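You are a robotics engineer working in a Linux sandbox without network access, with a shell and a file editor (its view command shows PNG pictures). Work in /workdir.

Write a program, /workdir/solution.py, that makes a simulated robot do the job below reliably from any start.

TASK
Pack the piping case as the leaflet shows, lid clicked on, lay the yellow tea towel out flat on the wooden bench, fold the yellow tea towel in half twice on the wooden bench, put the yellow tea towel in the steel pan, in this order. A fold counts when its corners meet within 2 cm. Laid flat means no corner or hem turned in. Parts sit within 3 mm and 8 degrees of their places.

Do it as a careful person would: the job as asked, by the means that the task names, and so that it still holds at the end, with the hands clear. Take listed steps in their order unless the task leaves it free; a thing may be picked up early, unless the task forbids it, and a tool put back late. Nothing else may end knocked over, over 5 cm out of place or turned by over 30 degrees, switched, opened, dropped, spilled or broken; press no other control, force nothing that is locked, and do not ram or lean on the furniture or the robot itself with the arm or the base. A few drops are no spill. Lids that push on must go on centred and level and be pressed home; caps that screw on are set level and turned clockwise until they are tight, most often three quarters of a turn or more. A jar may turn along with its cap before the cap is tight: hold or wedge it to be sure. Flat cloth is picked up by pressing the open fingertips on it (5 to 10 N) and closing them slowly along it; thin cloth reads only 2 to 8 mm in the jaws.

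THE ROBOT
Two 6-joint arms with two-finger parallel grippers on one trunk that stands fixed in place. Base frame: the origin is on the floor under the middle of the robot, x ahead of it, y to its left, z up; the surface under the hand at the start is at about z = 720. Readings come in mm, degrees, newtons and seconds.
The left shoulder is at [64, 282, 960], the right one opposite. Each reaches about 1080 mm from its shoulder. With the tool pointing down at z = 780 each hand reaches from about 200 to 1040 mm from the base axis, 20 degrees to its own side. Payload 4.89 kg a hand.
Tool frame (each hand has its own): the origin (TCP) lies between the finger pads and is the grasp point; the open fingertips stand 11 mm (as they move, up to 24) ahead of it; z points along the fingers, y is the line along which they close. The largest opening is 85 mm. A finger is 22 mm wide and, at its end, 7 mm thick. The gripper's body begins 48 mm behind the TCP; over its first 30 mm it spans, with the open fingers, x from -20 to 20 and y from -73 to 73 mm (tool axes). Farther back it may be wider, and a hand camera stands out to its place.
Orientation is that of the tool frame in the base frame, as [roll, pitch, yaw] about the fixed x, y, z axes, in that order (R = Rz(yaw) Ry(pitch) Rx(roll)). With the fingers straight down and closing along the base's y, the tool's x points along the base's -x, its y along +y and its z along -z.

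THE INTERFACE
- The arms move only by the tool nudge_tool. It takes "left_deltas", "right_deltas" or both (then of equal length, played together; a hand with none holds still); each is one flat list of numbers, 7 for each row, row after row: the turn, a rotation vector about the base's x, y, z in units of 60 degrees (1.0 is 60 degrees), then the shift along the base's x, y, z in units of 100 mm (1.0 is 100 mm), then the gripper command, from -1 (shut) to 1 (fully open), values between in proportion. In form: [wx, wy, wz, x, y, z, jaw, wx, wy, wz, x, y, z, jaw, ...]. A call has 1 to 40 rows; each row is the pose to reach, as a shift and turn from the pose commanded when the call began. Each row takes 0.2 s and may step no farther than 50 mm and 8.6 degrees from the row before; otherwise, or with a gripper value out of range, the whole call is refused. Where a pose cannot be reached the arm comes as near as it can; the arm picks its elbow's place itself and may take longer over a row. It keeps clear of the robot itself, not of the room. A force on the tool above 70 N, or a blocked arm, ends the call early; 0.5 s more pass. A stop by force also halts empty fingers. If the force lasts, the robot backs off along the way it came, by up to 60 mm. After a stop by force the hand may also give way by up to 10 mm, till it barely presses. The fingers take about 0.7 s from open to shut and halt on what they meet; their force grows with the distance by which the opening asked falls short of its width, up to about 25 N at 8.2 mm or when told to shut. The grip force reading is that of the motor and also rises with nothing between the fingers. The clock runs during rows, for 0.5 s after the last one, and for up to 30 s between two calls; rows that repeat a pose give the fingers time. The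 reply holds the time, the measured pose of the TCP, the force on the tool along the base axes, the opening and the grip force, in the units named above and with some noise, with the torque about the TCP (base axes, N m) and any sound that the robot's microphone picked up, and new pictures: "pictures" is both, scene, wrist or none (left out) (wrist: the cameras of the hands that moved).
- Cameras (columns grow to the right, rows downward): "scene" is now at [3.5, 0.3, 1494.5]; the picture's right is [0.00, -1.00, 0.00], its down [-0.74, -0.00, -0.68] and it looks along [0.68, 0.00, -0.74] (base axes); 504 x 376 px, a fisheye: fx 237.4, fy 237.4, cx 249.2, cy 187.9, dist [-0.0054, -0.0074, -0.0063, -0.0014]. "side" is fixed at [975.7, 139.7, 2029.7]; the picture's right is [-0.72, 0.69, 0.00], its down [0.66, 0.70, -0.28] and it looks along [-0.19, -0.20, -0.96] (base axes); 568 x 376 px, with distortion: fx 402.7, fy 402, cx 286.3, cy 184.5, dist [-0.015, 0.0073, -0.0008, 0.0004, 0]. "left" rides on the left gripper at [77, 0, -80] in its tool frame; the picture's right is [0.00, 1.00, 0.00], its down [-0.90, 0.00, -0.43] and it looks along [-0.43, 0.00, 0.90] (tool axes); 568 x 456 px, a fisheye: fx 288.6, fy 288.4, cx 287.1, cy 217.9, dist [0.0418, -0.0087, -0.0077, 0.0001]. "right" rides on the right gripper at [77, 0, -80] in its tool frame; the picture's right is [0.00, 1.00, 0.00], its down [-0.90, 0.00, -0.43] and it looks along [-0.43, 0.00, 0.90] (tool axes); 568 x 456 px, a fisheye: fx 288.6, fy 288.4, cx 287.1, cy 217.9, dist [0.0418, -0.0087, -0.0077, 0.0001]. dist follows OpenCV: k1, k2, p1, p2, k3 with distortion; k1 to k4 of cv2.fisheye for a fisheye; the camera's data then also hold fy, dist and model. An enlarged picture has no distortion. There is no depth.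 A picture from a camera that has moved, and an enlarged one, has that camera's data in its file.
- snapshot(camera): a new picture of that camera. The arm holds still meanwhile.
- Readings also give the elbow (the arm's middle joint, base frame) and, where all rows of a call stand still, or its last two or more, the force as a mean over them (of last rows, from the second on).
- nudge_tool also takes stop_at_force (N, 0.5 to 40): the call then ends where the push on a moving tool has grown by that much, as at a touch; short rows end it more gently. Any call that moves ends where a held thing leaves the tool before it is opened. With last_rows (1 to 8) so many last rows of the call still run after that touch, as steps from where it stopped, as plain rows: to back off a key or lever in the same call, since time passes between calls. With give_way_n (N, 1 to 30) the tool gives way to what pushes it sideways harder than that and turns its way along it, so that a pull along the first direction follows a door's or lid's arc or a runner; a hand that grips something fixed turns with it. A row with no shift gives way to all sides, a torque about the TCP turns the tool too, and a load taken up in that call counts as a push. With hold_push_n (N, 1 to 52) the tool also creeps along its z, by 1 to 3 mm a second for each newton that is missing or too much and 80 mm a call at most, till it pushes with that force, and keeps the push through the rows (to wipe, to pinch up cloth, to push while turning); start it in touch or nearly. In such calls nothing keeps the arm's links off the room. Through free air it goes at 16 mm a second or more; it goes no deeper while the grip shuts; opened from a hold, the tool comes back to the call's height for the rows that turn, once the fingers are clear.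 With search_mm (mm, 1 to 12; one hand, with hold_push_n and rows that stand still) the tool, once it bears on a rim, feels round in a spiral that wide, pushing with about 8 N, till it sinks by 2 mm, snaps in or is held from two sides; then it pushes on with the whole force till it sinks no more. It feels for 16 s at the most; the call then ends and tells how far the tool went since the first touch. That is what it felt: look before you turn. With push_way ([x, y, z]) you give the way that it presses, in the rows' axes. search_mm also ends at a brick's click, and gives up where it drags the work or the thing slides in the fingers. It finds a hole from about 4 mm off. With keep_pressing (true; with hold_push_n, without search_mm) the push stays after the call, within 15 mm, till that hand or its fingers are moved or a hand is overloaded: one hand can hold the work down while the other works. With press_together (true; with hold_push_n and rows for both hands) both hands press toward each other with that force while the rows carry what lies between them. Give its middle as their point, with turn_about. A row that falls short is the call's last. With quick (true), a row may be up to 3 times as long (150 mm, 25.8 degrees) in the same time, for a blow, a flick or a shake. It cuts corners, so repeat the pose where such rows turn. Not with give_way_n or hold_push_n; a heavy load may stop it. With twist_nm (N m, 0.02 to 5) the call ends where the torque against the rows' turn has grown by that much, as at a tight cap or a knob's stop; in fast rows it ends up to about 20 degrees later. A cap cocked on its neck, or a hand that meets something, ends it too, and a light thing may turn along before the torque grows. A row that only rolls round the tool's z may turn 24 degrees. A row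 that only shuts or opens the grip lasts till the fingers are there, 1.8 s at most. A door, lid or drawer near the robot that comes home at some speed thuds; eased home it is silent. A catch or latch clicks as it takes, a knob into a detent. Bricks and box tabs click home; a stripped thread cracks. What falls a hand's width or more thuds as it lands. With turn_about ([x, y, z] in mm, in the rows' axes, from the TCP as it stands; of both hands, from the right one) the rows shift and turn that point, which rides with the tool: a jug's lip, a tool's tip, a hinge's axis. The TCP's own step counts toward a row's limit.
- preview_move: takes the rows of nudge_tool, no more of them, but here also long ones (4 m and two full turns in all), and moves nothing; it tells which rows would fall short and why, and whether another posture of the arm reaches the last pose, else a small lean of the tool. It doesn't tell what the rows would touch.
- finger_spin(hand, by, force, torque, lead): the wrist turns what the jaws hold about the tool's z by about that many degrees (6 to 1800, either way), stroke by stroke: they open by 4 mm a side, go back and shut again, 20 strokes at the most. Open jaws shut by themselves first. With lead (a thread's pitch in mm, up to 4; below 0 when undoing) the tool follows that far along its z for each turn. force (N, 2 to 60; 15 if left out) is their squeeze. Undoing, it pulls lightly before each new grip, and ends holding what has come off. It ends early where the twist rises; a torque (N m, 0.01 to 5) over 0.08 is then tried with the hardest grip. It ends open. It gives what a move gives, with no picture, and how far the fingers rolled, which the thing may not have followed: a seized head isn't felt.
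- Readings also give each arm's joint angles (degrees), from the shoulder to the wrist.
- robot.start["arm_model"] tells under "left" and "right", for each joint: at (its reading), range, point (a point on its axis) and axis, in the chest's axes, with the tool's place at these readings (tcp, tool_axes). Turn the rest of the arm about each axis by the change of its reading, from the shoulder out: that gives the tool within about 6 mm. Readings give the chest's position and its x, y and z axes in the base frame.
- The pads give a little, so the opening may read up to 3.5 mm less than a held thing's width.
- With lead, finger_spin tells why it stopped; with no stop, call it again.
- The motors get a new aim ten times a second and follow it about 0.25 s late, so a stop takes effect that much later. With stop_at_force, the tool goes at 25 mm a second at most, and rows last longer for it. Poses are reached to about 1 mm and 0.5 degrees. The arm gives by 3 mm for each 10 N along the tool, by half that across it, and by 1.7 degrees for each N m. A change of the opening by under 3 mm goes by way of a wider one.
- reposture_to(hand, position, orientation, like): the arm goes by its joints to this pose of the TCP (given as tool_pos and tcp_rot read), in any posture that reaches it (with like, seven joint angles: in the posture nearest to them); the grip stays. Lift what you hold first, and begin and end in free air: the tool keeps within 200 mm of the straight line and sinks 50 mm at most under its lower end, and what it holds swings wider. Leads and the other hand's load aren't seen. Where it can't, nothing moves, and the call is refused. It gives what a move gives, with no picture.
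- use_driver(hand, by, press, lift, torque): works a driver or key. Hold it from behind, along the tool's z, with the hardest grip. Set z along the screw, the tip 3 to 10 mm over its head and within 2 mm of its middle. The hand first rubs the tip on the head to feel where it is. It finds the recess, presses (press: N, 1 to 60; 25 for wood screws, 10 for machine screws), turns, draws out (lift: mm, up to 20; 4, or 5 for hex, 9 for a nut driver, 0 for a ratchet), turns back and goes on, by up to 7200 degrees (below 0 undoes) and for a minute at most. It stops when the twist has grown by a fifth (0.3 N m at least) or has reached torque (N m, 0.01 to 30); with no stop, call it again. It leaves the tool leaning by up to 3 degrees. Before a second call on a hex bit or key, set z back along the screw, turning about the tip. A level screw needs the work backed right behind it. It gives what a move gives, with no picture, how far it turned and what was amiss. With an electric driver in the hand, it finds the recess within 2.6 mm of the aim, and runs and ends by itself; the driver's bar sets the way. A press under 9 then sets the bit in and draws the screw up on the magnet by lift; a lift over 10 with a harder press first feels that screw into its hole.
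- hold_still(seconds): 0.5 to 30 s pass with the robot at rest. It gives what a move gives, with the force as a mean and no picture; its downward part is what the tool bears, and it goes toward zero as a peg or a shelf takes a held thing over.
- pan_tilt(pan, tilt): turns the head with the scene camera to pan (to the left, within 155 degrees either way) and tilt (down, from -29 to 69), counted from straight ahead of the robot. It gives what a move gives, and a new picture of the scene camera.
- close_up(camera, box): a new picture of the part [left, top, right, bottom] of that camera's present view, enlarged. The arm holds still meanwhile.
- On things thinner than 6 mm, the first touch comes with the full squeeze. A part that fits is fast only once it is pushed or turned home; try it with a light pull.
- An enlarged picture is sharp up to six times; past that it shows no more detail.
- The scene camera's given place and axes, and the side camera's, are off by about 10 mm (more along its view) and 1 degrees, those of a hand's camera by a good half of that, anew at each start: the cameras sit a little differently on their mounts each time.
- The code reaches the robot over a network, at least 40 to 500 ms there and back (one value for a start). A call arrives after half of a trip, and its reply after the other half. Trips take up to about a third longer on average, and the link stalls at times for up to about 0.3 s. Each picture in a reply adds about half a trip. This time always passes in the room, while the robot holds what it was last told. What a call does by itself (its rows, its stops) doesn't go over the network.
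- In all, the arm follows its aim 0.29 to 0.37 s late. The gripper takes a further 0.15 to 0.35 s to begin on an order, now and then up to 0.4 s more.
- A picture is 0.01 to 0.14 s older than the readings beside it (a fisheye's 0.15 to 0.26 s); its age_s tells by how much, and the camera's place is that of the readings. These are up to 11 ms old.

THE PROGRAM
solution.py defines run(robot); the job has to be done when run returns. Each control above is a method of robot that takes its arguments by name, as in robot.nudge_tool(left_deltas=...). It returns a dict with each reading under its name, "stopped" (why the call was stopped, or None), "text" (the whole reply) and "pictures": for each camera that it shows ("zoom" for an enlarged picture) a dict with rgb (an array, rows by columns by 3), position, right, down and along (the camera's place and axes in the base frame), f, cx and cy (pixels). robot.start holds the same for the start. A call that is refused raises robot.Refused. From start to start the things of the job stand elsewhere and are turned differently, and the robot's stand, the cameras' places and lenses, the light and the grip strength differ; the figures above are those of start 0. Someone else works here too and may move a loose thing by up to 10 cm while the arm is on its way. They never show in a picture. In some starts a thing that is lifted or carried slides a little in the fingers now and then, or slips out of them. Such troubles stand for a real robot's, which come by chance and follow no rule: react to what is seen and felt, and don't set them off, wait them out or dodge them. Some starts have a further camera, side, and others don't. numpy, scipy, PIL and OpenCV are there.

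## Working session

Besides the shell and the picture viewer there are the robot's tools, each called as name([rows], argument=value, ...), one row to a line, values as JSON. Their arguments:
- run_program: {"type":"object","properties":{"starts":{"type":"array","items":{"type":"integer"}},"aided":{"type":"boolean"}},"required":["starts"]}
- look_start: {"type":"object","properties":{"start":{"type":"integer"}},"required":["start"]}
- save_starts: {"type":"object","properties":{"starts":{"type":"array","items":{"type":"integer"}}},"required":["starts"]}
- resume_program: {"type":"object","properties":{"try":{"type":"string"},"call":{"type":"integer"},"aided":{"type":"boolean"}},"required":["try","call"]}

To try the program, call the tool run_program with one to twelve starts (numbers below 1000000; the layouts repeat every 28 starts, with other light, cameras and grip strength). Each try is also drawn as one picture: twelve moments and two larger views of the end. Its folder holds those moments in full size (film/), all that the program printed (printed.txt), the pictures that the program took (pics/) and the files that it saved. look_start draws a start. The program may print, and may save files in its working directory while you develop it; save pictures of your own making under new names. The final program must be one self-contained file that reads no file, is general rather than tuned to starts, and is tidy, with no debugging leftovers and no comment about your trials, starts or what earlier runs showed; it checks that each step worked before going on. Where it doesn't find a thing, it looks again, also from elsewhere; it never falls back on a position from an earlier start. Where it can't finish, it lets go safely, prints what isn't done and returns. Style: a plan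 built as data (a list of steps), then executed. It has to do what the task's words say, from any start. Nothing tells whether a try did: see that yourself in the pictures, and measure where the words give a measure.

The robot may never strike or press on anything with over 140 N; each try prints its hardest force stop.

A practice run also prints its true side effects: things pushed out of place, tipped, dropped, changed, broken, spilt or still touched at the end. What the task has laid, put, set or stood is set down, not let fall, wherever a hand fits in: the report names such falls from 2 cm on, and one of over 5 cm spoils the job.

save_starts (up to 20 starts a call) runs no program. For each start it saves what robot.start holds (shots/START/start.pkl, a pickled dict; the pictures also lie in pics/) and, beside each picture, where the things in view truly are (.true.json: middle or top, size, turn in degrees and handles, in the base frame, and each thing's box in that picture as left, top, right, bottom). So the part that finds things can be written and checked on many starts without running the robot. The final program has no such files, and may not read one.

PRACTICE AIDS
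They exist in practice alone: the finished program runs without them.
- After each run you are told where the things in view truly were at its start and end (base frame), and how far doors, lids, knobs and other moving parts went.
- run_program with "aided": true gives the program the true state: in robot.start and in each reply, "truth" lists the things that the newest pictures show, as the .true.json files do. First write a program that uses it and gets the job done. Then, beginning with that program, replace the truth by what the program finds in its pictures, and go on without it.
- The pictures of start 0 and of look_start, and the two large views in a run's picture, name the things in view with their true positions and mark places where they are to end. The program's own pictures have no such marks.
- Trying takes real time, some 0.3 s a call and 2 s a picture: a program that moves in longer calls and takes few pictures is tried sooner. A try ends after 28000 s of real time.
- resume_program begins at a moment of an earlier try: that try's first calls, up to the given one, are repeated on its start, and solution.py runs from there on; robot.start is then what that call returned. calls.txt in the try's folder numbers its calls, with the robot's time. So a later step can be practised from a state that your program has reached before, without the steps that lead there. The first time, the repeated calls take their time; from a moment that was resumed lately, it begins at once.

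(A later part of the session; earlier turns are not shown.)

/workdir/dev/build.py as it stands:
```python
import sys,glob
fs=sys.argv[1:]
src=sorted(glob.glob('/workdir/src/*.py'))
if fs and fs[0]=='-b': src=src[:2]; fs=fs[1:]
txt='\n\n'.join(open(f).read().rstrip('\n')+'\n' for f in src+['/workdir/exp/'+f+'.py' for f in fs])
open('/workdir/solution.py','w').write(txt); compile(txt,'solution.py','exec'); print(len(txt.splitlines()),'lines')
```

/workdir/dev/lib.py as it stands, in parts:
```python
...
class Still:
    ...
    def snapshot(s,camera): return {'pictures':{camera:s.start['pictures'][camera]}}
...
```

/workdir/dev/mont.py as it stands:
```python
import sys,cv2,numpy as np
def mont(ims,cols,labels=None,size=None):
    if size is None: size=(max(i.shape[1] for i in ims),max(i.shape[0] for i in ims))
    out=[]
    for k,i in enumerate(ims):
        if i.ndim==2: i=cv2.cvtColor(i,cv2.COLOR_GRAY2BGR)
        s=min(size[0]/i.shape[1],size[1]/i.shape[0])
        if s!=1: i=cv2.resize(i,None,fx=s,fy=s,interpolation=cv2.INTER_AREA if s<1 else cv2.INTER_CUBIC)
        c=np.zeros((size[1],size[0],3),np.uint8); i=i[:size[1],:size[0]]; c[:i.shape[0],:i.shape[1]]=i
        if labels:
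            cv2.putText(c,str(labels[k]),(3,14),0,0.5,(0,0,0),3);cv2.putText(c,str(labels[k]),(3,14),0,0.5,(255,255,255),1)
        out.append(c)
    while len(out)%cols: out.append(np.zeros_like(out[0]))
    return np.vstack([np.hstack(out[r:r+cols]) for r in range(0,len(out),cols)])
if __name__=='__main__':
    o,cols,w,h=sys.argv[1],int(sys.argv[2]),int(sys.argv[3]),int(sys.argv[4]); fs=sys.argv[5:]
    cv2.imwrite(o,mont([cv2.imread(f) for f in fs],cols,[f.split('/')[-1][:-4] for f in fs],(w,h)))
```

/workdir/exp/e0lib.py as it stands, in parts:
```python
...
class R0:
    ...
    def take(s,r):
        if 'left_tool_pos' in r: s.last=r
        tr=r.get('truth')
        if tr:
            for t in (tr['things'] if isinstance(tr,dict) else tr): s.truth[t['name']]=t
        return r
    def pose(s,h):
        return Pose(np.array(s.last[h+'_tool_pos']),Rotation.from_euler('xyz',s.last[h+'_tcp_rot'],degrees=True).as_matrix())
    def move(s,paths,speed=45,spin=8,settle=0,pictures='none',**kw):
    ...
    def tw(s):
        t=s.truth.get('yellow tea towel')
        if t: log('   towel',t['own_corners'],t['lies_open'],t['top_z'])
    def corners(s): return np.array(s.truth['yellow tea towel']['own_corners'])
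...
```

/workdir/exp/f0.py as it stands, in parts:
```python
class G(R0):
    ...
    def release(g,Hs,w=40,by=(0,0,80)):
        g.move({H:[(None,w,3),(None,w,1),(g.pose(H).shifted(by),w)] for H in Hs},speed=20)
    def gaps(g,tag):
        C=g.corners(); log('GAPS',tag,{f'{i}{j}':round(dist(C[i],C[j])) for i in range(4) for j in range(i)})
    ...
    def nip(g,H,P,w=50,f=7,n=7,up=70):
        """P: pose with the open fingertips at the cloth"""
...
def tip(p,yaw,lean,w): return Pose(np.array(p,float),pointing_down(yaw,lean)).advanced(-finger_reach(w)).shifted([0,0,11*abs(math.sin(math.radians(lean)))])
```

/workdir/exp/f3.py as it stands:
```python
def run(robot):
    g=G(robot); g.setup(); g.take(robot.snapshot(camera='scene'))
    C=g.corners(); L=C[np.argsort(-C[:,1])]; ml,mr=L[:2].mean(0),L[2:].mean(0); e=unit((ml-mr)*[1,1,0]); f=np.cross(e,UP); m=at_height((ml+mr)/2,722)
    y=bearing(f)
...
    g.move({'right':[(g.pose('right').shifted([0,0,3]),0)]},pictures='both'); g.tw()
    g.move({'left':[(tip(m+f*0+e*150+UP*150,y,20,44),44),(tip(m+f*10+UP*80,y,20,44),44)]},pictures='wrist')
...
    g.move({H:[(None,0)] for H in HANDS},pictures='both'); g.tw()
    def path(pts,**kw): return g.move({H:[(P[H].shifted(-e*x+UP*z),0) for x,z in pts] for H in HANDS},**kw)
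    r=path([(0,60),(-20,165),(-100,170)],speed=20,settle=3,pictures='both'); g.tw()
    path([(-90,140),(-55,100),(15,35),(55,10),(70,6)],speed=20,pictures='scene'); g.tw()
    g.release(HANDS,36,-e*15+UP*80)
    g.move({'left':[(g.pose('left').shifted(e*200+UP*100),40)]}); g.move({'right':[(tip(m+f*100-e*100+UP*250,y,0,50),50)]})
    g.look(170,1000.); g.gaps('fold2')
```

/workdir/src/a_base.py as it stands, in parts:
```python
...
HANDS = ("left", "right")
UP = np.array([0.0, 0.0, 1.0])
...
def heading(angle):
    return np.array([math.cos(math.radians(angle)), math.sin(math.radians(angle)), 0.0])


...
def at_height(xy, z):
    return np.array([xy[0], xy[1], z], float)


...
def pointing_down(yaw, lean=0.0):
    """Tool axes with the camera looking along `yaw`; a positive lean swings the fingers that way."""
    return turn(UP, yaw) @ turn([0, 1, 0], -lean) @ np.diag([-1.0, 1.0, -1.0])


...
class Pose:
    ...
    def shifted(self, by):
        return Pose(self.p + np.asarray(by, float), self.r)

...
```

resume_program(try="015_start13", call=60, aided=true)

```text
start 13: the program ran to its end; ended at 281 s after 20 calls; force stops 0; side effects: none; picture: runs/017_start13/film.png
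truly, at the start (base frame, mm): piping case middle [552.0, 223.0, 736.0], turned -90.0 degrees; red piping tip middle [757.0, 361.0, 741.0], turned 2.0 degrees; orange piping tip middle [826.0, 347.0, 741.0], turned -91.0 degrees; yellow piping tip middle [762.0, 127.0, 749.0], turned -27.0 degrees; green piping tip middle [697.0, -25.0, 741.0], turned 30.0 degrees; teal piping tip middle [679.0, 133.0, 749.0], turned 14.0 degrees; blue piping tip middle [736.0, 350.0, 730.0], turned 66.0 degrees; purple piping tip middle [693.0, 369.0, 741.0], turned 104.0 degrees; pink piping tip middle [827.0, 39.0, 741.0], turned 30.0 degrees; brown piping tip middle [694.0, 210.0, 749.0], turned -112.0 degrees; case lid middle [848.0, 195.0, 769.0], turned -90.0 degrees; yellow tea towel middle [781.0, -98.0, 744.0], its own corners [[773.0, -57.0, 722.0], [696.0, -143.0, 722.0], [718.0, -148.0, 773.0], [906.0, -3.0, 721.0]], 25% lying open; wooden bench top [820.0, -140.0, 720.0], turned 90.0 degrees; towel pan top [787.0, -484.0, 724.0], turned -76.0 degrees; black pastry board middle [788.0, 195.0, 724.0], turned -90.0 degrees
truly, at the end (base frame, mm): piping case middle [552.0, 223.0, 736.0], turned -90.0 degrees; red piping tip middle [757.0, 361.0, 741.0], turned 2.0 degrees; orange piping tip middle [826.0, 347.0, 741.0], turned -91.0 degrees; yellow piping tip middle [762.0, 127.0, 749.0], turned -27.0 degrees; green piping tip middle [531.0, 420.0, 741.0], turned 34.0 degrees; teal piping tip middle [679.0, 133.0, 749.0], turned 14.0 degrees; blue piping tip middle [736.0, 350.0, 730.0], turned 66.0 degrees; purple piping tip middle [693.0, 369.0, 741.0], turned 104.0 degrees; pink piping tip middle [579.0, 420.0, 741.0], turned 32.0 degrees; brown piping tip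 middle [694.0, 210.0, 749.0], turned -112.0 degrees; case lid middle [848.0, 198.0, 769.0], turned -90.0 degrees; yellow tea towel middle [675.0, -136.0, 724.0], its own corners [[585.0, -50.0, 722.0], [581.0, -48.0, 724.0], [581.0, -69.0, 721.0], [588.0, -51.0, 721.0]], 26% lying open; wooden bench top [820.0, -140.0, 720.0], turned 90.0 degrees; towel pan top [787.0, -484.0, 724.0], turned -76.0 degrees; steel pan middle [787.0, -484.0, 740.0], turned -76.0 degrees; black pastry board middle [788.0, 195.0, 724.0], turned -90.0 degrees
```

```bash
cd /workdir; cat runs/017_start13/log.txt | cut -c1-190; ls runs/017_start13/pics | tail -30 | grep png | tr '\n' ' '
```

```text
[227.3 +4.2 real 3.9] r [754.0, -130.5, 755.1] F[-0.2, 0.0, 0.1] w50.4 g0.0  []
[229.2 +1.9 real 5.4] r [751.7, -129.8, 744.4] F[0.7, -0.3, 0.3] w50.4 g0.5 stopped in row 5 (right hand): the force on the tool changed by as muc []
[233.5 +4.3 real 12.6] r [751.9, -129.9, 747.5] F[-0.01, 0.12, 7.46] w8.4 g2.6  []
[235.6 +2.1 real 6.7] r [752.0, -129.7, 747.4] F[-2.8, 1.1, 8.7] w4.1 g19.1  []
[236.7 +1.1 real 6.5] r [751.8, -129.7, 747.8] F[-0.7, -0.5, 3.5] w4.0 g19.0  []
   towel [[602.0, 37.0, 721.0], [598.0, 39.0, 723.0], [573.0, -273.0, 722.0], [578.0, -275.0, 721.0]] 0.47 740.0
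[240.5 +3.8 real 13.2] l [571.2, -118.0, 828.6] F[0.0, -0.4, 0.0] w44.5 g0.0  []
[242.2 +1.7 real 5.3] l [588.6, -117.6, 759.0] F[-1.3, -0.4, 0.2] w44.5 g0.1  []
[244.2 +2.0 real 6.1] l [587.7, -117.5, 746.6] F[-0.1, -0.3, 1.1] w44.5 g0.3 stopped in row 6 (left hand): the force on the tool changed by as much []
[248.5 +4.3 real 13.1] l [587.4, -118.1, 748.5] F[-0.39, -1.07, 7.13] w8.1 g1.9  []
[250.0 +1.5 real 4.8] l [587.5, -117.9, 748.5] F[0.2, -1.4, 7.5] w4.9 g21.1  []
[251.1 +1.1 real 7.0] l [587.5, -117.9, 748.5] F[-0.5, -1.42, 7.94] w4.9 g21.4 r [751.9, -129.7, 748.1] F[-0.2, -0.18, 1.02] w4.0 g18.9  []
   towel [[589.0, 22.0, 721.0], [585.0, 23.0, 723.0], [559.0, -250.0, 722.0], [563.0, -253.0, 721.0]] 0.44 743.0
[255.9 +4.8 real 26.4] l [595.1, -17.9, 913.4] F[0.07, 0.17, -0.2] w4.8 g21.2 r [756.5, -30.4, 915.6] F[-0.31, 0.49, -0.08] w4.0 g19.1  []
   towel [[589.0, -8.0, 746.0], [587.0, -7.0, 749.0], [582.0, -23.0, 750.0], [588.0, -19.0, 746.0]] 0.07 907.0
[260.1 +4.2 real 25.9] l [581.7, -188.1, 756.3] F[2.6, 0.7, 3.6] w5.4 g22.5 r [750.2, -199.2, 758.4] F[-2.0, 2.6, 5.2] w4.5 g19.2  []
   towel [[584.0, -48.0, 723.0], [579.0, -47.0, 724.0], [580.0, -67.0, 721.0], [587.0, -49.0, 721.0]] 0.24 752.0
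[269.7 +9.6 real 22.3] l [580.0, -202.4, 836.8] F[-0.2, -0.3, 0.1] w35.9 g0.0 r [745.5, -216.6, 834.3] F[-0.1, -0.2, -0.1] w36.2 g0.0  []
[272.1 +2.4 real 1.5] l [595.2, -5.4, 938.3] F[-0.1, -0.2, 0.4] w40.0 g0.0  []
[273.8 +1.7 real 1.1] r [665.9, -222.6, 994.4] F[0.0, 0.4, -0.6] w50.5 g0.1  []
[276.1 +2.3 real 2.3] l [530.9, 262.1, 999.1] F[0.7, 0.2, -0.8] w40.0 g0.0  []
[277.8 +1.7 real 2.1] r [645.6, -117.2, 999.5] F[0.8, 0.2, -0.8] w84.7 g0.0  []
   towel [[585.0, -50.0, 722.0], [581.0, -48.0, 724.0], [581.0, -69.0, 721.0], [588.0, -51.0, 721.0]] 0.26 741.0
[280.8 +3.0 real 2.0] r [530.0, -500.4, 997.8] F[0.4, 0.0, -0.7] w84.7 g0.1  []
GAPS fold2 {'10': 5, '20': 19, '21': 21, '30': 3, '31': 8, '32': 19}
087_scene.png 093_right.png 093_scene.png 094_left.png 100_left.png 100_right.png 100_scene.png 101_left.png 101_right.png 101_scene.png 102_scene.png 108_right.png 
```

```bash
cd /workdir
P=runs/017_start13/pics; python dev/mont.py view/a.png 3 568 456 $P/093_right.png $P/094_left.png $P/100_left.png $P/101_left.png $P/101_right.png $P/108_right.png; tail -22 runs/017_start13/calls.txt | tr '\n' ';'
```

```text
59 220.2 s nudge_tool;60 223.1 s nudge_tool;61 223.4 s snapshot;62 227.3 s nudge_tool;63 229.2 s nudge_tool;64 233.5 s nudge_tool;65 235.6 s nudge_tool;66 236.7 s nudge_tool;67 240.5 s nudge_tool;68 242.2 s nudge_tool;69 244.2 s nudge_tool;70 248.5 s nudge_tool;71 250.0 s nudge_tool;72 251.1 s nudge_tool;73 255.9 s nudge_tool;74 260.1 s nudge_tool;75 269.7 s nudge_tool;76 272.1 s nudge_tool;77 273.8 s nudge_tool;78 276.1 s nudge_tool;79 277.8 s nudge_tool;80 280.8 s nudge_tool;
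```

View /workdir/view/a.png

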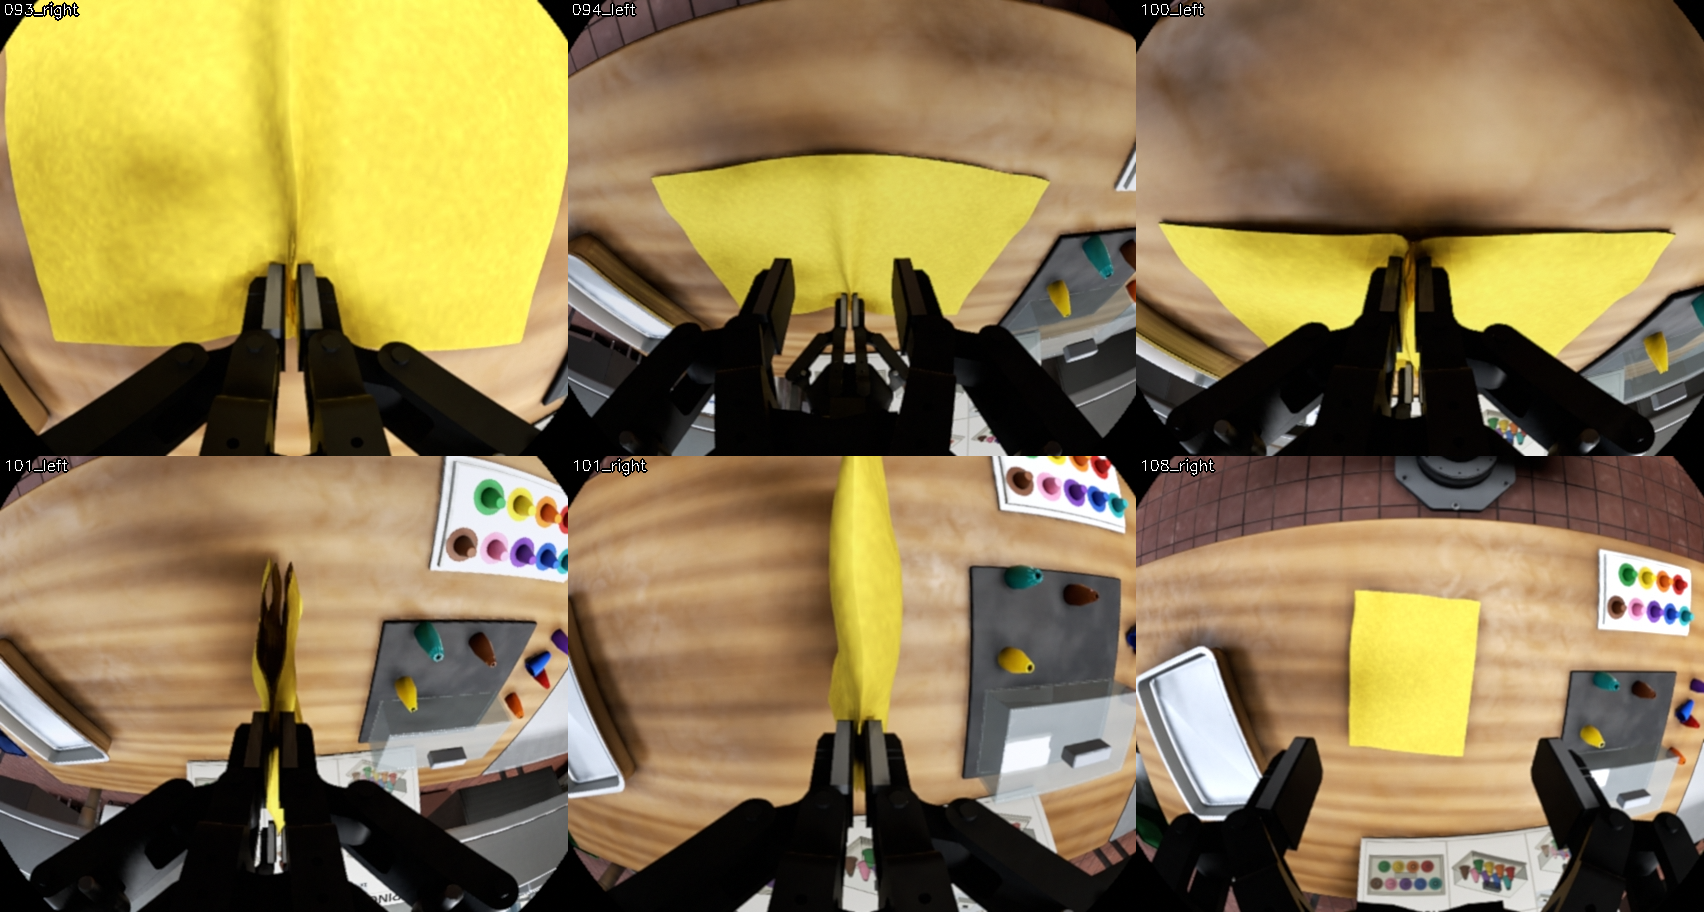

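```bash
cd /workdir && python - <<'EOF'
s=open('/workdir/exp/f3.py').read()
s=s.replace("""    r=path([(0,60),(-20,165),(-100,170)],speed=20,settle=3,pictures='both'); g.tw()
    path([(-90,140),(-55,100),(15,35),(55,10),(70,6)],speed=20,pictures='scene'); g.tw()
    g.release(HANDS,36,-e*15+UP*80)""","""    r=path([(0,60),(-20,150),(-140,152)],speed=20,settle=2)
    path([(-130,142),(-70,118),(20,50),(70,18),(95,10)],speed=20,pictures='scene'); g.tw()
    g.move({H:[(None,36,1),(g.pose(H).shifted(-e*15+UP*80),36)] for H in HANDS},speed=20)""")
s=s.replace("    g.move({'right':[(g.pose('right').shifted([0,0,3]),0)]},pictures='both'); g.tw()\n","").replace("(tip(m+f*10+UP*80,y,25,44),44)]},pictures='wrist')","(tip(m+f*10+UP*80,y,25,44),44)]})").replace(",pictures='wrist')\n    P['left']",")\n    P['left']").replace("    g.move({H:[(None,0)] for H in HANDS},pictures='both'); g.tw()\n","")
s+='''    S=at_height(g.corners().mean(0),727); p=S-e*62+f*38; H='right'
    Q=g.nip(H,tip(p,y+90,0,60),60,f=8)
    g.move({H:[(None,0)]},pictures='both'); g.tw()
    g.move({H:[(Q.shifted(f*x+UP*z),0) for x,z in [(0,30),(60,130),(120,200),(130,235)]]},speed=20,settle=2,pictures='both'); g.tw()
    pan=np.array([787,-484,724.]); a=heading(14); R=pointing_down(14+90)
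    def pp(x,z): return Pose(pan+a*x+np.cross(UP,a)*12+UP*(z+24),R)
    g.move({H:[(pp(120,240),0),(pp(115,205),0)]},speed=20,settle=3,pictures='both'); g.tw()
    g.move({H:[(pp(x,z),0) for x,z in [(105,170),(70,140),(-20,60),(-60,25),(-75,14)]]},speed=18,pictures='both'); g.tw()
    g.move({H:[(None,40,1),(g.pose(H).shifted(-a*5+UP*80),40)]},speed=20)
    g.move({H:[(Pose(pan+[-70,0,260],pointing_down(14,-12)),85)]},settle=1,pictures='wrist'); g.tw(); g.gaps('pan')
'''
open('/workdir/exp/f4.py','w').write(s)
EOF
python dev/build.py -b e0lib f0 f4; grep -n "P\['left'\]" -B2 -A2 exp/f4.py | head
```

```text
353 lines
5-    P={'right':g.nip('right',tip(m+f*178,y,-10,50),50)}
6-    g.move({'left':[(tip(m+f*0+e*150+UP*150,y,20,44),44),(tip(m+f*10+UP*80,y,20,44),44)]})
7:    P['left']=g.nip('left',tip(m+f*22,y,20,44),44)
8-    def path(pts,**kw): return g.move({H:[(P[H].shifted(-e*x+UP*z),0) for x,z in pts] for H in HANDS},**kw)
9-    r=path([(0,60),(-20,150),(-140,152)],speed=20,settle=2)
```

resume_program(try="015_start13", call=60, aided=true)

```text
start 13: the program ran to its end; ended at 311 s after 30 calls; force stops 0; side effects: none; picture: runs/018_start13/film.png
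truly, at the start (base frame, mm): piping case middle [552.0, 223.0, 736.0], turned -90.0 degrees; red piping tip middle [757.0, 361.0, 741.0], turned 2.0 degrees; orange piping tip middle [826.0, 347.0, 741.0], turned -91.0 degrees; yellow piping tip middle [762.0, 127.0, 749.0], turned -27.0 degrees; green piping tip middle [697.0, -25.0, 741.0], turned 30.0 degrees; teal piping tip middle [679.0, 133.0, 749.0], turned 14.0 degrees; blue piping tip middle [736.0, 350.0, 730.0], turned 66.0 degrees; purple piping tip middle [693.0, 369.0, 741.0], turned 104.0 degrees; pink piping tip middle [827.0, 39.0, 741.0], turned 30.0 degrees; brown piping tip middle [694.0, 210.0, 749.0], turned -112.0 degrees; case lid middle [848.0, 195.0, 769.0], turned -90.0 degrees; yellow tea towel middle [781.0, -98.0, 744.0], its own corners [[773.0, -57.0, 722.0], [696.0, -143.0, 722.0], [718.0, -148.0, 773.0], [906.0, -3.0, 721.0]], 25% lying open; wooden bench top [820.0, -140.0, 720.0], turned 90.0 degrees; towel pan top [787.0, -484.0, 724.0], turned -76.0 degrees; black pastry board middle [788.0, 195.0, 724.0], turned -90.0 degrees
truly, at the end (base frame, mm): piping case middle [552.0, 223.0, 736.0], turned -90.0 degrees; red piping tip middle [757.0, 361.0, 741.0], turned 2.0 degrees; orange piping tip middle [826.0, 347.0, 741.0], turned -91.0 degrees; yellow piping tip middle [762.0, 127.0, 749.0], turned -27.0 degrees; green piping tip middle [531.0, 420.0, 741.0], turned 34.0 degrees; teal piping tip middle [679.0, 133.0, 749.0], turned 14.0 degrees; blue piping tip middle [736.0, 350.0, 730.0], turned 66.0 degrees; purple piping tip middle [693.0, 369.0, 741.0], turned 104.0 degrees; pink piping tip middle [579.0, 420.0, 741.0], turned 32.0 degrees; brown piping tip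 middle [694.0, 210.0, 749.0], turned -112.0 degrees; case lid middle [848.0, 198.0, 769.0], turned -90.0 degrees; yellow tea towel middle [805.0, -405.0, 745.0], its own corners [[739.0, -268.0, 722.0], [662.0, -449.0, 725.0], [844.0, -463.0, 725.0], [794.0, -246.0, 721.0]], 32% lying open; wooden bench top [820.0, -140.0, 720.0], turned 90.0 degrees; towel pan top [787.0, -484.0, 724.0], turned -76.0 degrees; steel pan middle [787.0, -484.0, 740.0], turned -76.0 degrees; black pastry board middle [788.0, 195.0, 724.0], turned -90.0 degrees
```

```bash
cd /workdir; cat runs/018_start13/log.txt | cut -c1-170; ls runs/018_start13/pics | tail -30 | grep png | tr '\n' ' '
```

```text
[227.3 +4.2 real 3.3] r [754.0, -130.5, 755.1] F[-0.2, 0.0, 0.1] w50.4 g0.0  []
[229.2 +1.9 real 4.4] r [751.7, -129.8, 744.4] F[0.7, -0.3, 0.3] w50.4 g0.5 stopped in row 5 (right hand): the force on the tool changed by as muc []
[233.5 +4.3 real 11.9] r [752.0, -129.3, 747.5] F[-0.04, -0.06, 7.46] w8.4 g3.1  []
[239.4 +5.9 real 13.2] r [752.0, -129.6, 747.5] F[0.8, -0.7, 6.0] w8.4 g3.0  []
[240.9 +1.5 real 4.2] r [751.1, -129.7, 747.8] F[-0.1, -0.3, 3.5] w4.4 g9.2  []
[242.4 +1.5 real 3.7] r [751.1, -129.8, 747.9] F[-0.63, -0.28, 2.95] w3.6 g25.1  []
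[245.9 +3.5 real 9.2] l [573.5, -118.9, 828.3] F[0.1, 0.5, 0.1] w44.3 g0.0  []
[247.3 +1.4 real 3.9] l [586.7, -118.0, 760.7] F[-0.7, -0.1, 0.3] w44.3 g0.1  []
[249.2 +1.9 real 5.4] l [585.8, -116.1, 746.7] F[-0.2, 0.5, 1.2] w44.3 g0.1 stopped in row 5 (left hand): the force on the tool changed by as much []
[252.9 +3.7 real 11.2] l [586.2, -117.5, 748.4] F[-0.13, -1.02, 7.07] w7.9 g2.1  []
[254.4 +1.5 real 4.9] l [586.4, -117.6, 748.3] F[-0.6, -1.1, 7.0] w5.0 g20.8  []
[258.7 +4.3 real 16.3] l [596.5, 23.9, 895.1] F[-0.2, 0.2, -0.13] w5.0 g20.9 r [758.2, 9.3, 898.6] F[0.04, 0.29, 0.13] w3.6 g24.9  []
[262.8 +4.1 real 17.5] l [579.1, -212.8, 761.0] F[2.8, 0.3, -0.1] w5.0 g21.1 r [748.1, -224.8, 758.7] F[-2.7, 0.5, 2.8] w3.6 g25.0  []
   towel [[584.0, -75.0, 722.0], [580.0, -73.0, 724.0], [580.0, -93.0, 721.0], [586.0, -77.0, 721.0]] 0.24 755.0
[265.7 +2.9 real 6.0] l [577.3, -226.5, 841.2] F[-0.2, 0.2, 0.6] w35.9 g0.0 r [747.8, -239.9, 838.0] F[-0.5, 0.8, 0.2] w35.5 g0.1  []
[267.6 +1.9 real 1.4] l [592.1, -27.4, 938.6] F[0.0, -0.3, 0.0] w40.0 g0.0  []
[269.4 +1.8 real 1.3] r [664.4, -225.7, 995.7] F[0.0, 1.3, 1.1] w49.7 g0.1  []
[271.7 +2.3 real 1.5] l [532.3, 260.2, 1001.7] F[-0.3, 0.6, 0.7] w40.0 g0.2  []
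[273.4 +1.7 real 2.7] r [641.8, -118.9, 1000.4] F[-0.3, -0.6, 0.7] w85.0 g0.0  []
   towel [[587.0, -75.0, 722.0], [583.0, -73.0, 724.0], [583.0, -93.0, 721.0], [588.0, -77.0, 721.0]] 0.26 741.0
[276.2 +2.8 real 2.9] r [531.0, -500.0, 998.3] F[-0.4, -0.1, 0.1] w85.0 g0.1  []
GAPS fold2 {'10': 5, '20': 18, '21': 20, '30': 2, '31': 7, '32': 17}
[280.5 +4.3 real 2.9] r [619.6, -141.4, 757.9] F[0.8, -0.3, -0.1] w74.2 g0.3  []
[282.8 +2.3 real 4.2] r [620.7, -143.6, 743.7] F[-0.1, 0.0, 2.2] w60.4 g0.6 stopped in row 6 (right hand): the force on the tool changed by as muc []
[287.3 +4.5 real 13.9] r [620.4, -143.0, 748.5] F[-2.13, -0.04, 9.07] w13.2 g15.4  []
[288.4 +1.1 real 3.5] r [620.4, -143.0, 748.5] F[-2.1, 0.1, 9.5] w13.2 g15.7  []
[289.5 +1.1 real 5.4] r [620.4, -143.0, 748.5] F[-2.44, -0.3, 8.17] w13.2 g15.7  []
   towel [[582.0, -100.0, 739.0], [579.0, -115.0, 736.0], [597.0, -97.0, 721.0], [601.0, -81.0, 721.0]] 0.24 751.0
[294.1 +4.6 real 17.9] r [751.3, -150.7, 979.2] F[-0.08, -0.08, 0.02] w13.2 g15.3  []
   towel [[602.0, -124.0, 731.0], [714.0, -98.0, 954.0], [673.0, -146.0, 762.0], [612.0, -130.0, 721.0]] 0.14 978.0
[299.7 +5.6 real 16.4] r [894.5, -447.6, 954.8] F[0.27, -0.26, -0.57] w13.2 g14.9  []
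   towel [[731.0, -279.0, 739.0], [849.0, -399.0, 927.0], [872.0, -493.0, 725.0], [770.0, -244.0, 721.0]] 0.25 953.0
[304.6 +4.9 real 15.2] r [711.4, -489.3, 761.8] F[0.8, 0.4, 0.0] w13.2 g14.7  []
   towel [[739.0, -268.0, 722.0], [668.0, -447.0, 725.0], [845.0, -463.0, 725.0], [795.0, -246.0, 721.0]] 0.33 799.0
[307.6 +3.0 real 6.7] r [706.9, -490.4, 841.5] F[0.0, 0.4, 0.2] w40.4 g0.1  []
[311.1 +3.5 real 3.3] r [716.8, -484.0, 984.6] F[-0.6, 0.8, 0.5] w85.4 g0.1  []
   towel [[739.0, -268.0, 722.0], [662.0, -449.0, 725.0], [844.0, -463.0, 725.0], [794.0, -246.0, 721.0]] 0.32 796.0
GAPS pan {'10': 197, '20': 221, '21': 183, '30': 59, '31': 242, '32': 223}
088_scene.png 103_scene.png 108_right.png 115_right.png 115_scene.png 116_right.png 116_scene.png 117_right.png 117_scene.png 118_right.png 118_scene.png 120_right.png 
```

```bash
cd /workdir && P=runs/018_start13/pics; python - <<'EOF'
from PIL import Image
P='runs/018_start13/pics/'
Image.open(P+'116_scene.png').crop((220,70,380,200)).resize((568,456),Image.BICUBIC).save('view/b.png')
Image.open(P+'103_scene.png').crop((220,110,340,230)).resize((456,456),Image.BICUBIC).save('view/c.png')
EOF
python dev/mont.py view/a.png 3 568 456 view/c.png $P/108_right.png $P/115_right.png $P/116_right.png view/b.png $P/120_right.png
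```

```text
(no output)
```

View /workdir/view/a.png

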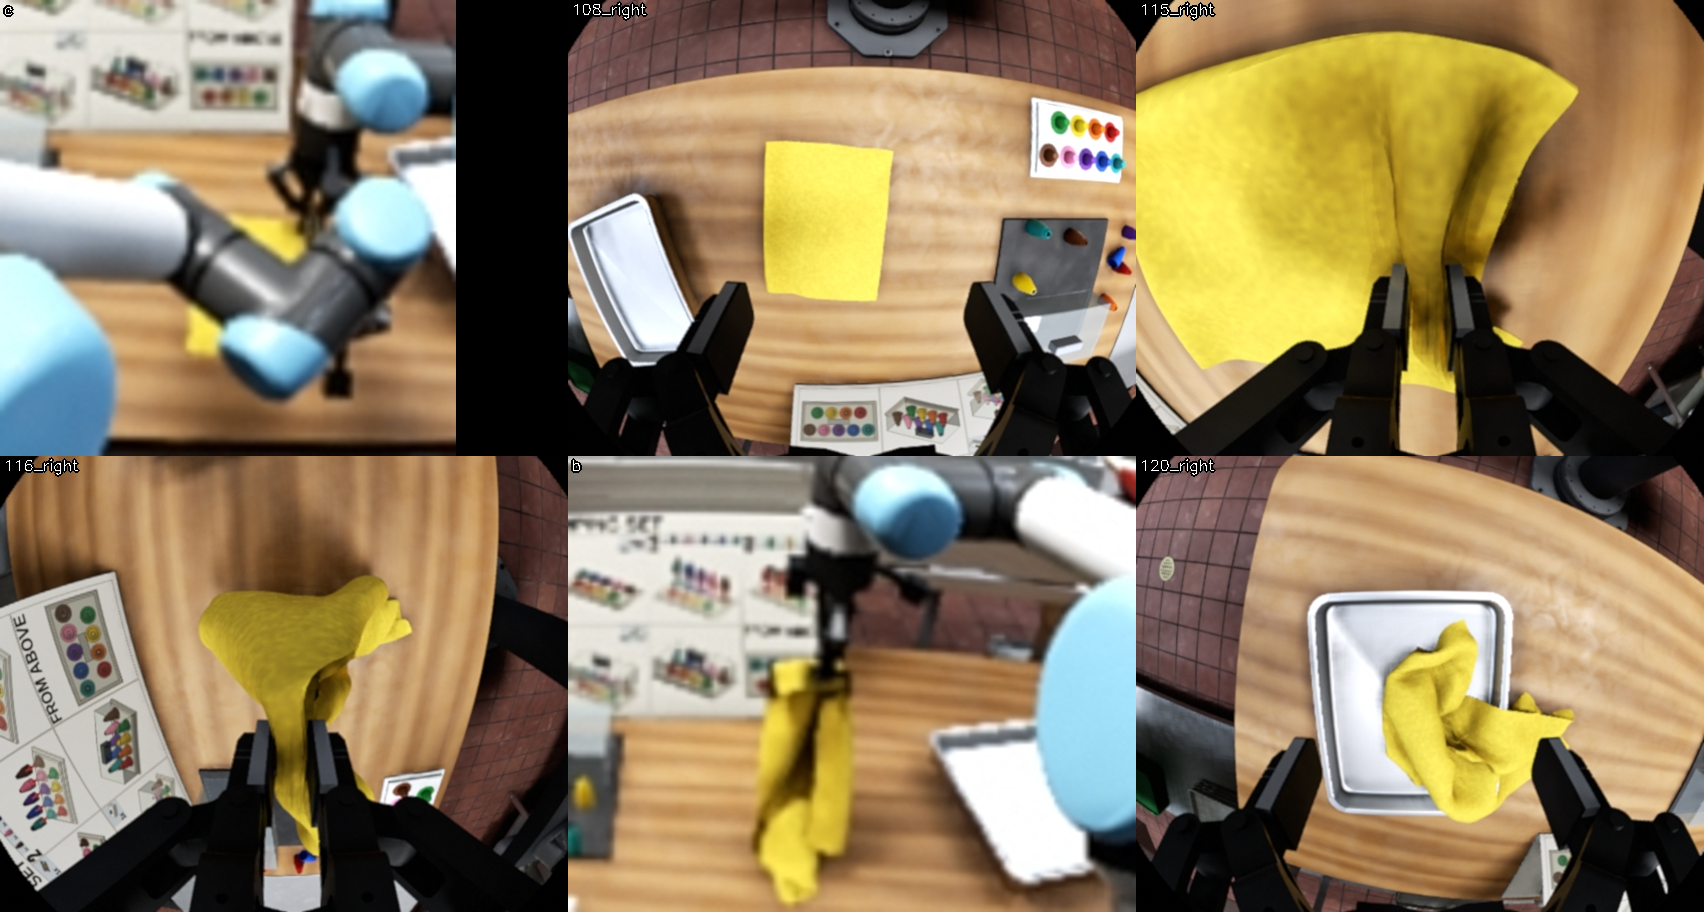

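```bash
cd /workdir
python - <<'EOF'
s=open('/workdir/exp/f4.py').read()
s=s.replace("""    r=path([(0,60),(-20,150),(-140,152)],speed=20,settle=2)
    path([(-130,142),(-70,118),(20,50),(70,18),(95,10)],speed=20,pictures='scene'); g.tw()
""","""    r=path([(0,60),(-20,150),(-140,152)],speed=20,settle=2,pictures='scene'); g.tw()
    for q in [(-110,134),(-70,118),(-25,84),(20,50),(70,18)]:
        g.move({H:[(P[H].shifted(-e*q[0]+UP*q[1]),0)] for H in HANDS},speed=15); g.take(robot.snapshot(camera='left')); g.tw()
""")
s=s.replace("p=S-e*62+f*38","p=S-e*62+f*62").replace("Q=g.nip(H,tip(p,y+90,0,60),60,f=8)","""Q=g.nip(H,tip(p,y+90,0,70),70,f=8,n=8)
    g.move({H:[(None,0)]},pictures='wrist'); g.tw()
    for k in range(2):
        g.move({H:[(Q.shifted([0,0,2]),max(g.last[H+'_gripper_width']-1,5),1)]}); g.move({H:[(None,0,1)]})
    g.move({H:[(Q.shifted([0,0,40]),0)]},speed=10,pictures='wrist'); g.tw()""").replace("    g.move({H:[(None,0)]},pictures='both'); g.tw()\n","").replace("[(0,30),(60,130),(120,200),(130,235)]","[(50,120),(90,170),(100,235)]")
s=s.replace("[(105,170),(70,140),(-20,60),(-60,25),(-75,14)]","[(105,150),(75,125),(0,60),(-40,25),(-55,14)]")
open('/workdir/exp/f5.py','w').write(s)
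EOF
python dev/build.py -b e0lib f0 f5
```

```text
357 lines
```

resume_program(try="015_start13", call=60, aided=true)

```text
start 13: the program ran to its end; ended at 328 s after 42 calls; force stops 0; side effects: none; picture: runs/019_start13/film.png
truly, at the start (base frame, mm): piping case middle [552.0, 223.0, 736.0], turned -90.0 degrees; red piping tip middle [757.0, 361.0, 741.0], turned 2.0 degrees; orange piping tip middle [826.0, 347.0, 741.0], turned -91.0 degrees; yellow piping tip middle [762.0, 127.0, 749.0], turned -27.0 degrees; green piping tip middle [697.0, -25.0, 741.0], turned 30.0 degrees; teal piping tip middle [679.0, 133.0, 749.0], turned 14.0 degrees; blue piping tip middle [736.0, 350.0, 730.0], turned 66.0 degrees; purple piping tip middle [693.0, 369.0, 741.0], turned 104.0 degrees; pink piping tip middle [827.0, 39.0, 741.0], turned 30.0 degrees; brown piping tip middle [694.0, 210.0, 749.0], turned -112.0 degrees; case lid middle [848.0, 195.0, 769.0], turned -90.0 degrees; yellow tea towel middle [781.0, -98.0, 744.0], its own corners [[773.0, -57.0, 722.0], [696.0, -143.0, 722.0], [718.0, -148.0, 773.0], [906.0, -3.0, 721.0]], 25% lying open; wooden bench top [820.0, -140.0, 720.0], turned 90.0 degrees; towel pan top [787.0, -484.0, 724.0], turned -76.0 degrees; black pastry board middle [788.0, 195.0, 724.0], turned -90.0 degrees
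truly, at the end (base frame, mm): piping case middle [552.0, 223.0, 736.0], turned -90.0 degrees; red piping tip middle [757.0, 361.0, 741.0], turned 2.0 degrees; orange piping tip middle [826.0, 347.0, 741.0], turned -91.0 degrees; yellow piping tip middle [762.0, 127.0, 749.0], turned -27.0 degrees; green piping tip middle [531.0, 420.0, 741.0], turned 34.0 degrees; teal piping tip middle [679.0, 133.0, 749.0], turned 14.0 degrees; blue piping tip middle [736.0, 350.0, 730.0], turned 66.0 degrees; purple piping tip middle [693.0, 369.0, 741.0], turned 104.0 degrees; pink piping tip middle [579.0, 420.0, 741.0], turned 32.0 degrees; brown piping tip middle [694.0, 210.0, 749.0], turned -112.0 degrees; case lid middle [848.0, 198.0, 769.0], turned -90.0 degrees; yellow tea towel middle [775.0, -486.0, 736.0], its own corners [[660.0, -455.0, 726.0], [657.0, -456.0, 728.0], [779.0, -435.0, 725.0], [768.0, -439.0, 725.0]], 22% lying open; wooden bench top [820.0, -140.0, 720.0], turned 90.0 degrees; towel pan top [787.0, -484.0, 724.0], turned -76.0 degrees; steel pan middle [787.0, -484.0, 740.0], turned -76.0 degrees; black pastry board middle [788.0, 195.0, 724.0], turned -90.0 degrees
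```

```bash
cd /workdir; cat runs/019_start13/log.txt | cut -c1-150 | tail -n +9; ls runs/019_start13/pics | tail -40 | grep png | tr '\n' ' '
```

```text
[248.4 +1.5 real 4.3] l [588.0, -117.6, 748.7] F[0.2, 0.4, 5.9] w4.2 g21.6  []
[252.7 +4.3 real 21.1] l [596.6, 21.7, 897.5] F[0.04, 0.02, -0.2] w4.2 g21.7 r [761.9, 10.6, 898.8] F[-0.43, 0.33, -0.21] w4.0 g18.8  []
   towel [[592.0, 25.0, 731.0], [590.0, 26.0, 734.0], [585.0, 15.0, 735.0], [591.0, 17.0, 731.0]] 0.06 891.0
[254.4 +1.7 real 8.2] l [594.7, -6.0, 881.4] F[-0.2, 0.1, -0.7] w4.2 g21.6 r [758.7, -19.3, 881.6] F[-0.1, 0.4, -0.1] w4.0 g18.2  []
   towel [[589.0, 10.0, 722.0], [588.0, 11.0, 721.0], [582.0, -15.0, 722.0], [587.0, -3.0, 721.0]] 0.08 876.0
[256.5 +2.1 real 10.1] l [592.6, -49.0, 868.6] F[0.1, 0.5, -0.7] w4.2 g21.5 r [756.3, -62.6, 863.7] F[0.5, 0.3, 0.4] w4.0 g18.4  []
   towel [[589.0, 7.0, 722.0], [587.0, 11.0, 721.0], [582.0, -21.0, 721.0], [591.0, 2.0, 721.0]] 0.11 862.0
[258.7 +2.2 real 12.0] l [590.3, -92.1, 832.5] F[0.2, -0.4, 0.4] w4.2 g21.8 r [753.1, -104.4, 834.2] F[-0.4, 0.0, 0.2] w4.0 g18.6  []
   towel [[590.0, 0.0, 722.0], [588.0, 4.0, 723.0], [582.0, -30.0, 721.0], [592.0, -5.0, 721.0]] 0.17 827.0
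[260.9 +2.2 real 8.7] l [587.2, -139.8, 799.8] F[-0.5, -0.2, -0.5] w4.2 g21.6 r [751.0, -148.9, 795.1] F[0.4, 0.3, 0.9] w4.0 g18.5  []
   towel [[583.0, -17.0, 722.0], [580.0, -13.0, 723.0], [576.0, -44.0, 721.0], [585.0, -21.0, 721.0]] 0.22 793.0
[263.1 +2.2 real 7.9] l [582.7, -186.9, 764.5] F[0.1, 0.6, -0.3] w4.2 g21.6 r [748.3, -200.3, 766.1] F[-0.4, -0.3, 0.4] w4.0 g18.2  []
   towel [[584.0, -50.0, 722.0], [581.0, -47.0, 723.0], [577.0, -75.0, 721.0], [586.0, -54.0, 721.0]] 0.24 759.0
[266.2 +3.1 real 7.8] l [580.2, -203.0, 843.7] F[-0.5, -0.1, -0.4] w36.2 g0.0 r [747.1, -213.4, 846.2] F[0.1, -0.8, -0.7] w35.9 g0.1  []
[268.1 +1.9 real 1.6] l [596.1, -3.5, 944.6] F[-0.4, 0.8, 0.2] w40.3 g0.1  []
[269.9 +1.8 real 1.1] r [664.1, -224.6, 993.6] F[-1.0, 0.6, -0.6] w50.0 g0.0  []
[272.2 +2.3 real 1.3] l [532.4, 265.2, 1001.8] F[-1.5, -0.3, 0.4] w40.3 g0.2  []
[274.1 +1.9 real 2.3] r [645.5, -116.9, 999.2] F[-0.2, 0.4, 0.2] w84.7 g0.0  []
   towel [[584.0, -50.0, 722.0], [581.0, -47.0, 723.0], [577.0, -75.0, 721.0], [586.0, -54.0, 721.0]] 0.27 742.0
[277.1 +3.0 real 1.6] r [529.7, -503.3, 1004.0] F[0.5, -0.4, 1.1] w84.7 g0.0  []
GAPS fold2 {'10': 4, '20': 26, '21': 28, '30': 5, '31': 9, '32': 23}
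[280.6 +3.5 real 2.0] r [640.7, -123.4, 750.8] F[-0.6, -0.4, -0.3] w70.1 g0.1  []
[282.4 +1.8 real 4.8] r [641.3, -122.2, 740.8] F[0.4, -1.0, 2.0] w70.2 g0.0 stopped in row 4 (right hand): the force on the tool changed by as muc []
[287.1 +4.7 real 16.8] r [641.7, -122.0, 748.4] F[-1.13, -0.19, 9.66] w11.9 g13.1  []
[288.4 +1.3 real 3.7] r [641.7, -121.8, 748.5] F[-0.6, 0.8, 7.7] w5.4 g24.6  []
[289.5 +1.1 real 3.7] r [641.7, -121.7, 748.5] F[-0.9, 1.33, 7.87] w5.4 g24.8  []
   towel [[598.0, -61.0, 723.0], [595.0, -64.0, 724.0], [590.0, -78.0, 721.0], [599.0, -56.0, 721.0]] 0.21 763.0
[291.4 +1.9 real 5.7] r [641.2, -122.5, 748.5] F[-0.9, -0.1, 2.1] w6.3 g3.8  []
[297.3 +5.9 real 14.0] r [641.2, -122.5, 748.4] F[0.0, -0.09, 2.97] w6.3 g3.8  []
[298.4 +1.1 real 3.5] r [641.1, -122.3, 749.5] F[0.6, 0.8, 0.6] w6.3 g2.6  []
[304.3 +5.9 real 17.8] r [641.2, -122.3, 749.6] F[0.24, -0.14, 0.37] w6.3 g2.8  []
[306.6 +2.3 real 7.9] r [642.0, -122.2, 788.7] F[-0.2, -0.1, -0.7] w4.5 g25.0  []
   towel [[615.0, -58.0, 732.0], [613.0, -60.0, 732.0], [614.0, -69.0, 721.0], [619.0, -54.0, 721.0]] 0.18 796.0
[310.6 +4.0 real 15.9] r [740.5, -127.2, 981.3] F[-0.1, 0.37, 0.09] w4.5 g24.9  []
   towel [[716.0, -63.0, 923.0], [714.0, -64.0, 922.0], [731.0, -73.0, 904.0], [726.0, -60.0, 908.0]] 0.09 988.0
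[316.5 +5.9 real 23.2] r [895.4, -444.8, 955.3] F[-0.1, -0.13, -0.64] w4.5 g25.0  []
   towel [[852.0, -393.0, 895.0], [851.0, -394.0, 896.0], [868.0, -396.0, 878.0], [860.0, -387.0, 881.0]] 0.09 963.0
[321.3 +4.8 real 19.8] r [732.7, -486.9, 761.2] F[-0.3, 0.0, 1.7] w4.5 g25.0  []
   towel [[671.0, -446.0, 725.0], [669.0, -448.0, 726.0], [766.0, -439.0, 726.0], [757.0, -440.0, 725.0]] 0.19 775.0
[324.3 +3.0 real 7.5] r [725.9, -486.9, 842.8] F[-0.1, 0.5, -0.4] w40.3 g0.0  []
[327.8 +3.5 real 3.2] r [716.9, -484.3, 983.9] F[-1.0, 0.2, -0.5] w85.3 g0.0  []
   towel [[660.0, -455.0, 726.0], [657.0, -456.0, 728.0], [779.0, -435.0, 725.0], [768.0, -439.0, 725.0]] 0.22 774.0
GAPS pan {'10': 4, '20': 121, '21': 124, '30': 109, '31': 112, '32': 12}
088_scene.png 100_scene.png 102_left.png 104_left.png 106_left.png 108_left.png 110_left.png 116_right.png 123_right.png 129_right.png 130_right.png 130_scene.png 131_right.png 131_scene.png 132_right.png 132_scene.png 134_right.png 
```

```bash
cd /workdir
P=runs/019_start13/pics; python - <<'EOF'
from PIL import Image
P='runs/019_start13/pics/'
for n in (102,104,106):
    Image.open(P+f'{n}_left.png').crop((134,40,434,280)).resize((568,456),Image.BICUBIC).save(f'view/b{n}.png')
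EOF
python dev/mont.py view/a.png 3 568 456 view/b102.png view/b104.png view/b106.png $P/130_right.png $P/132_right.png $P/134_right.png
```

```text
(no output)
```

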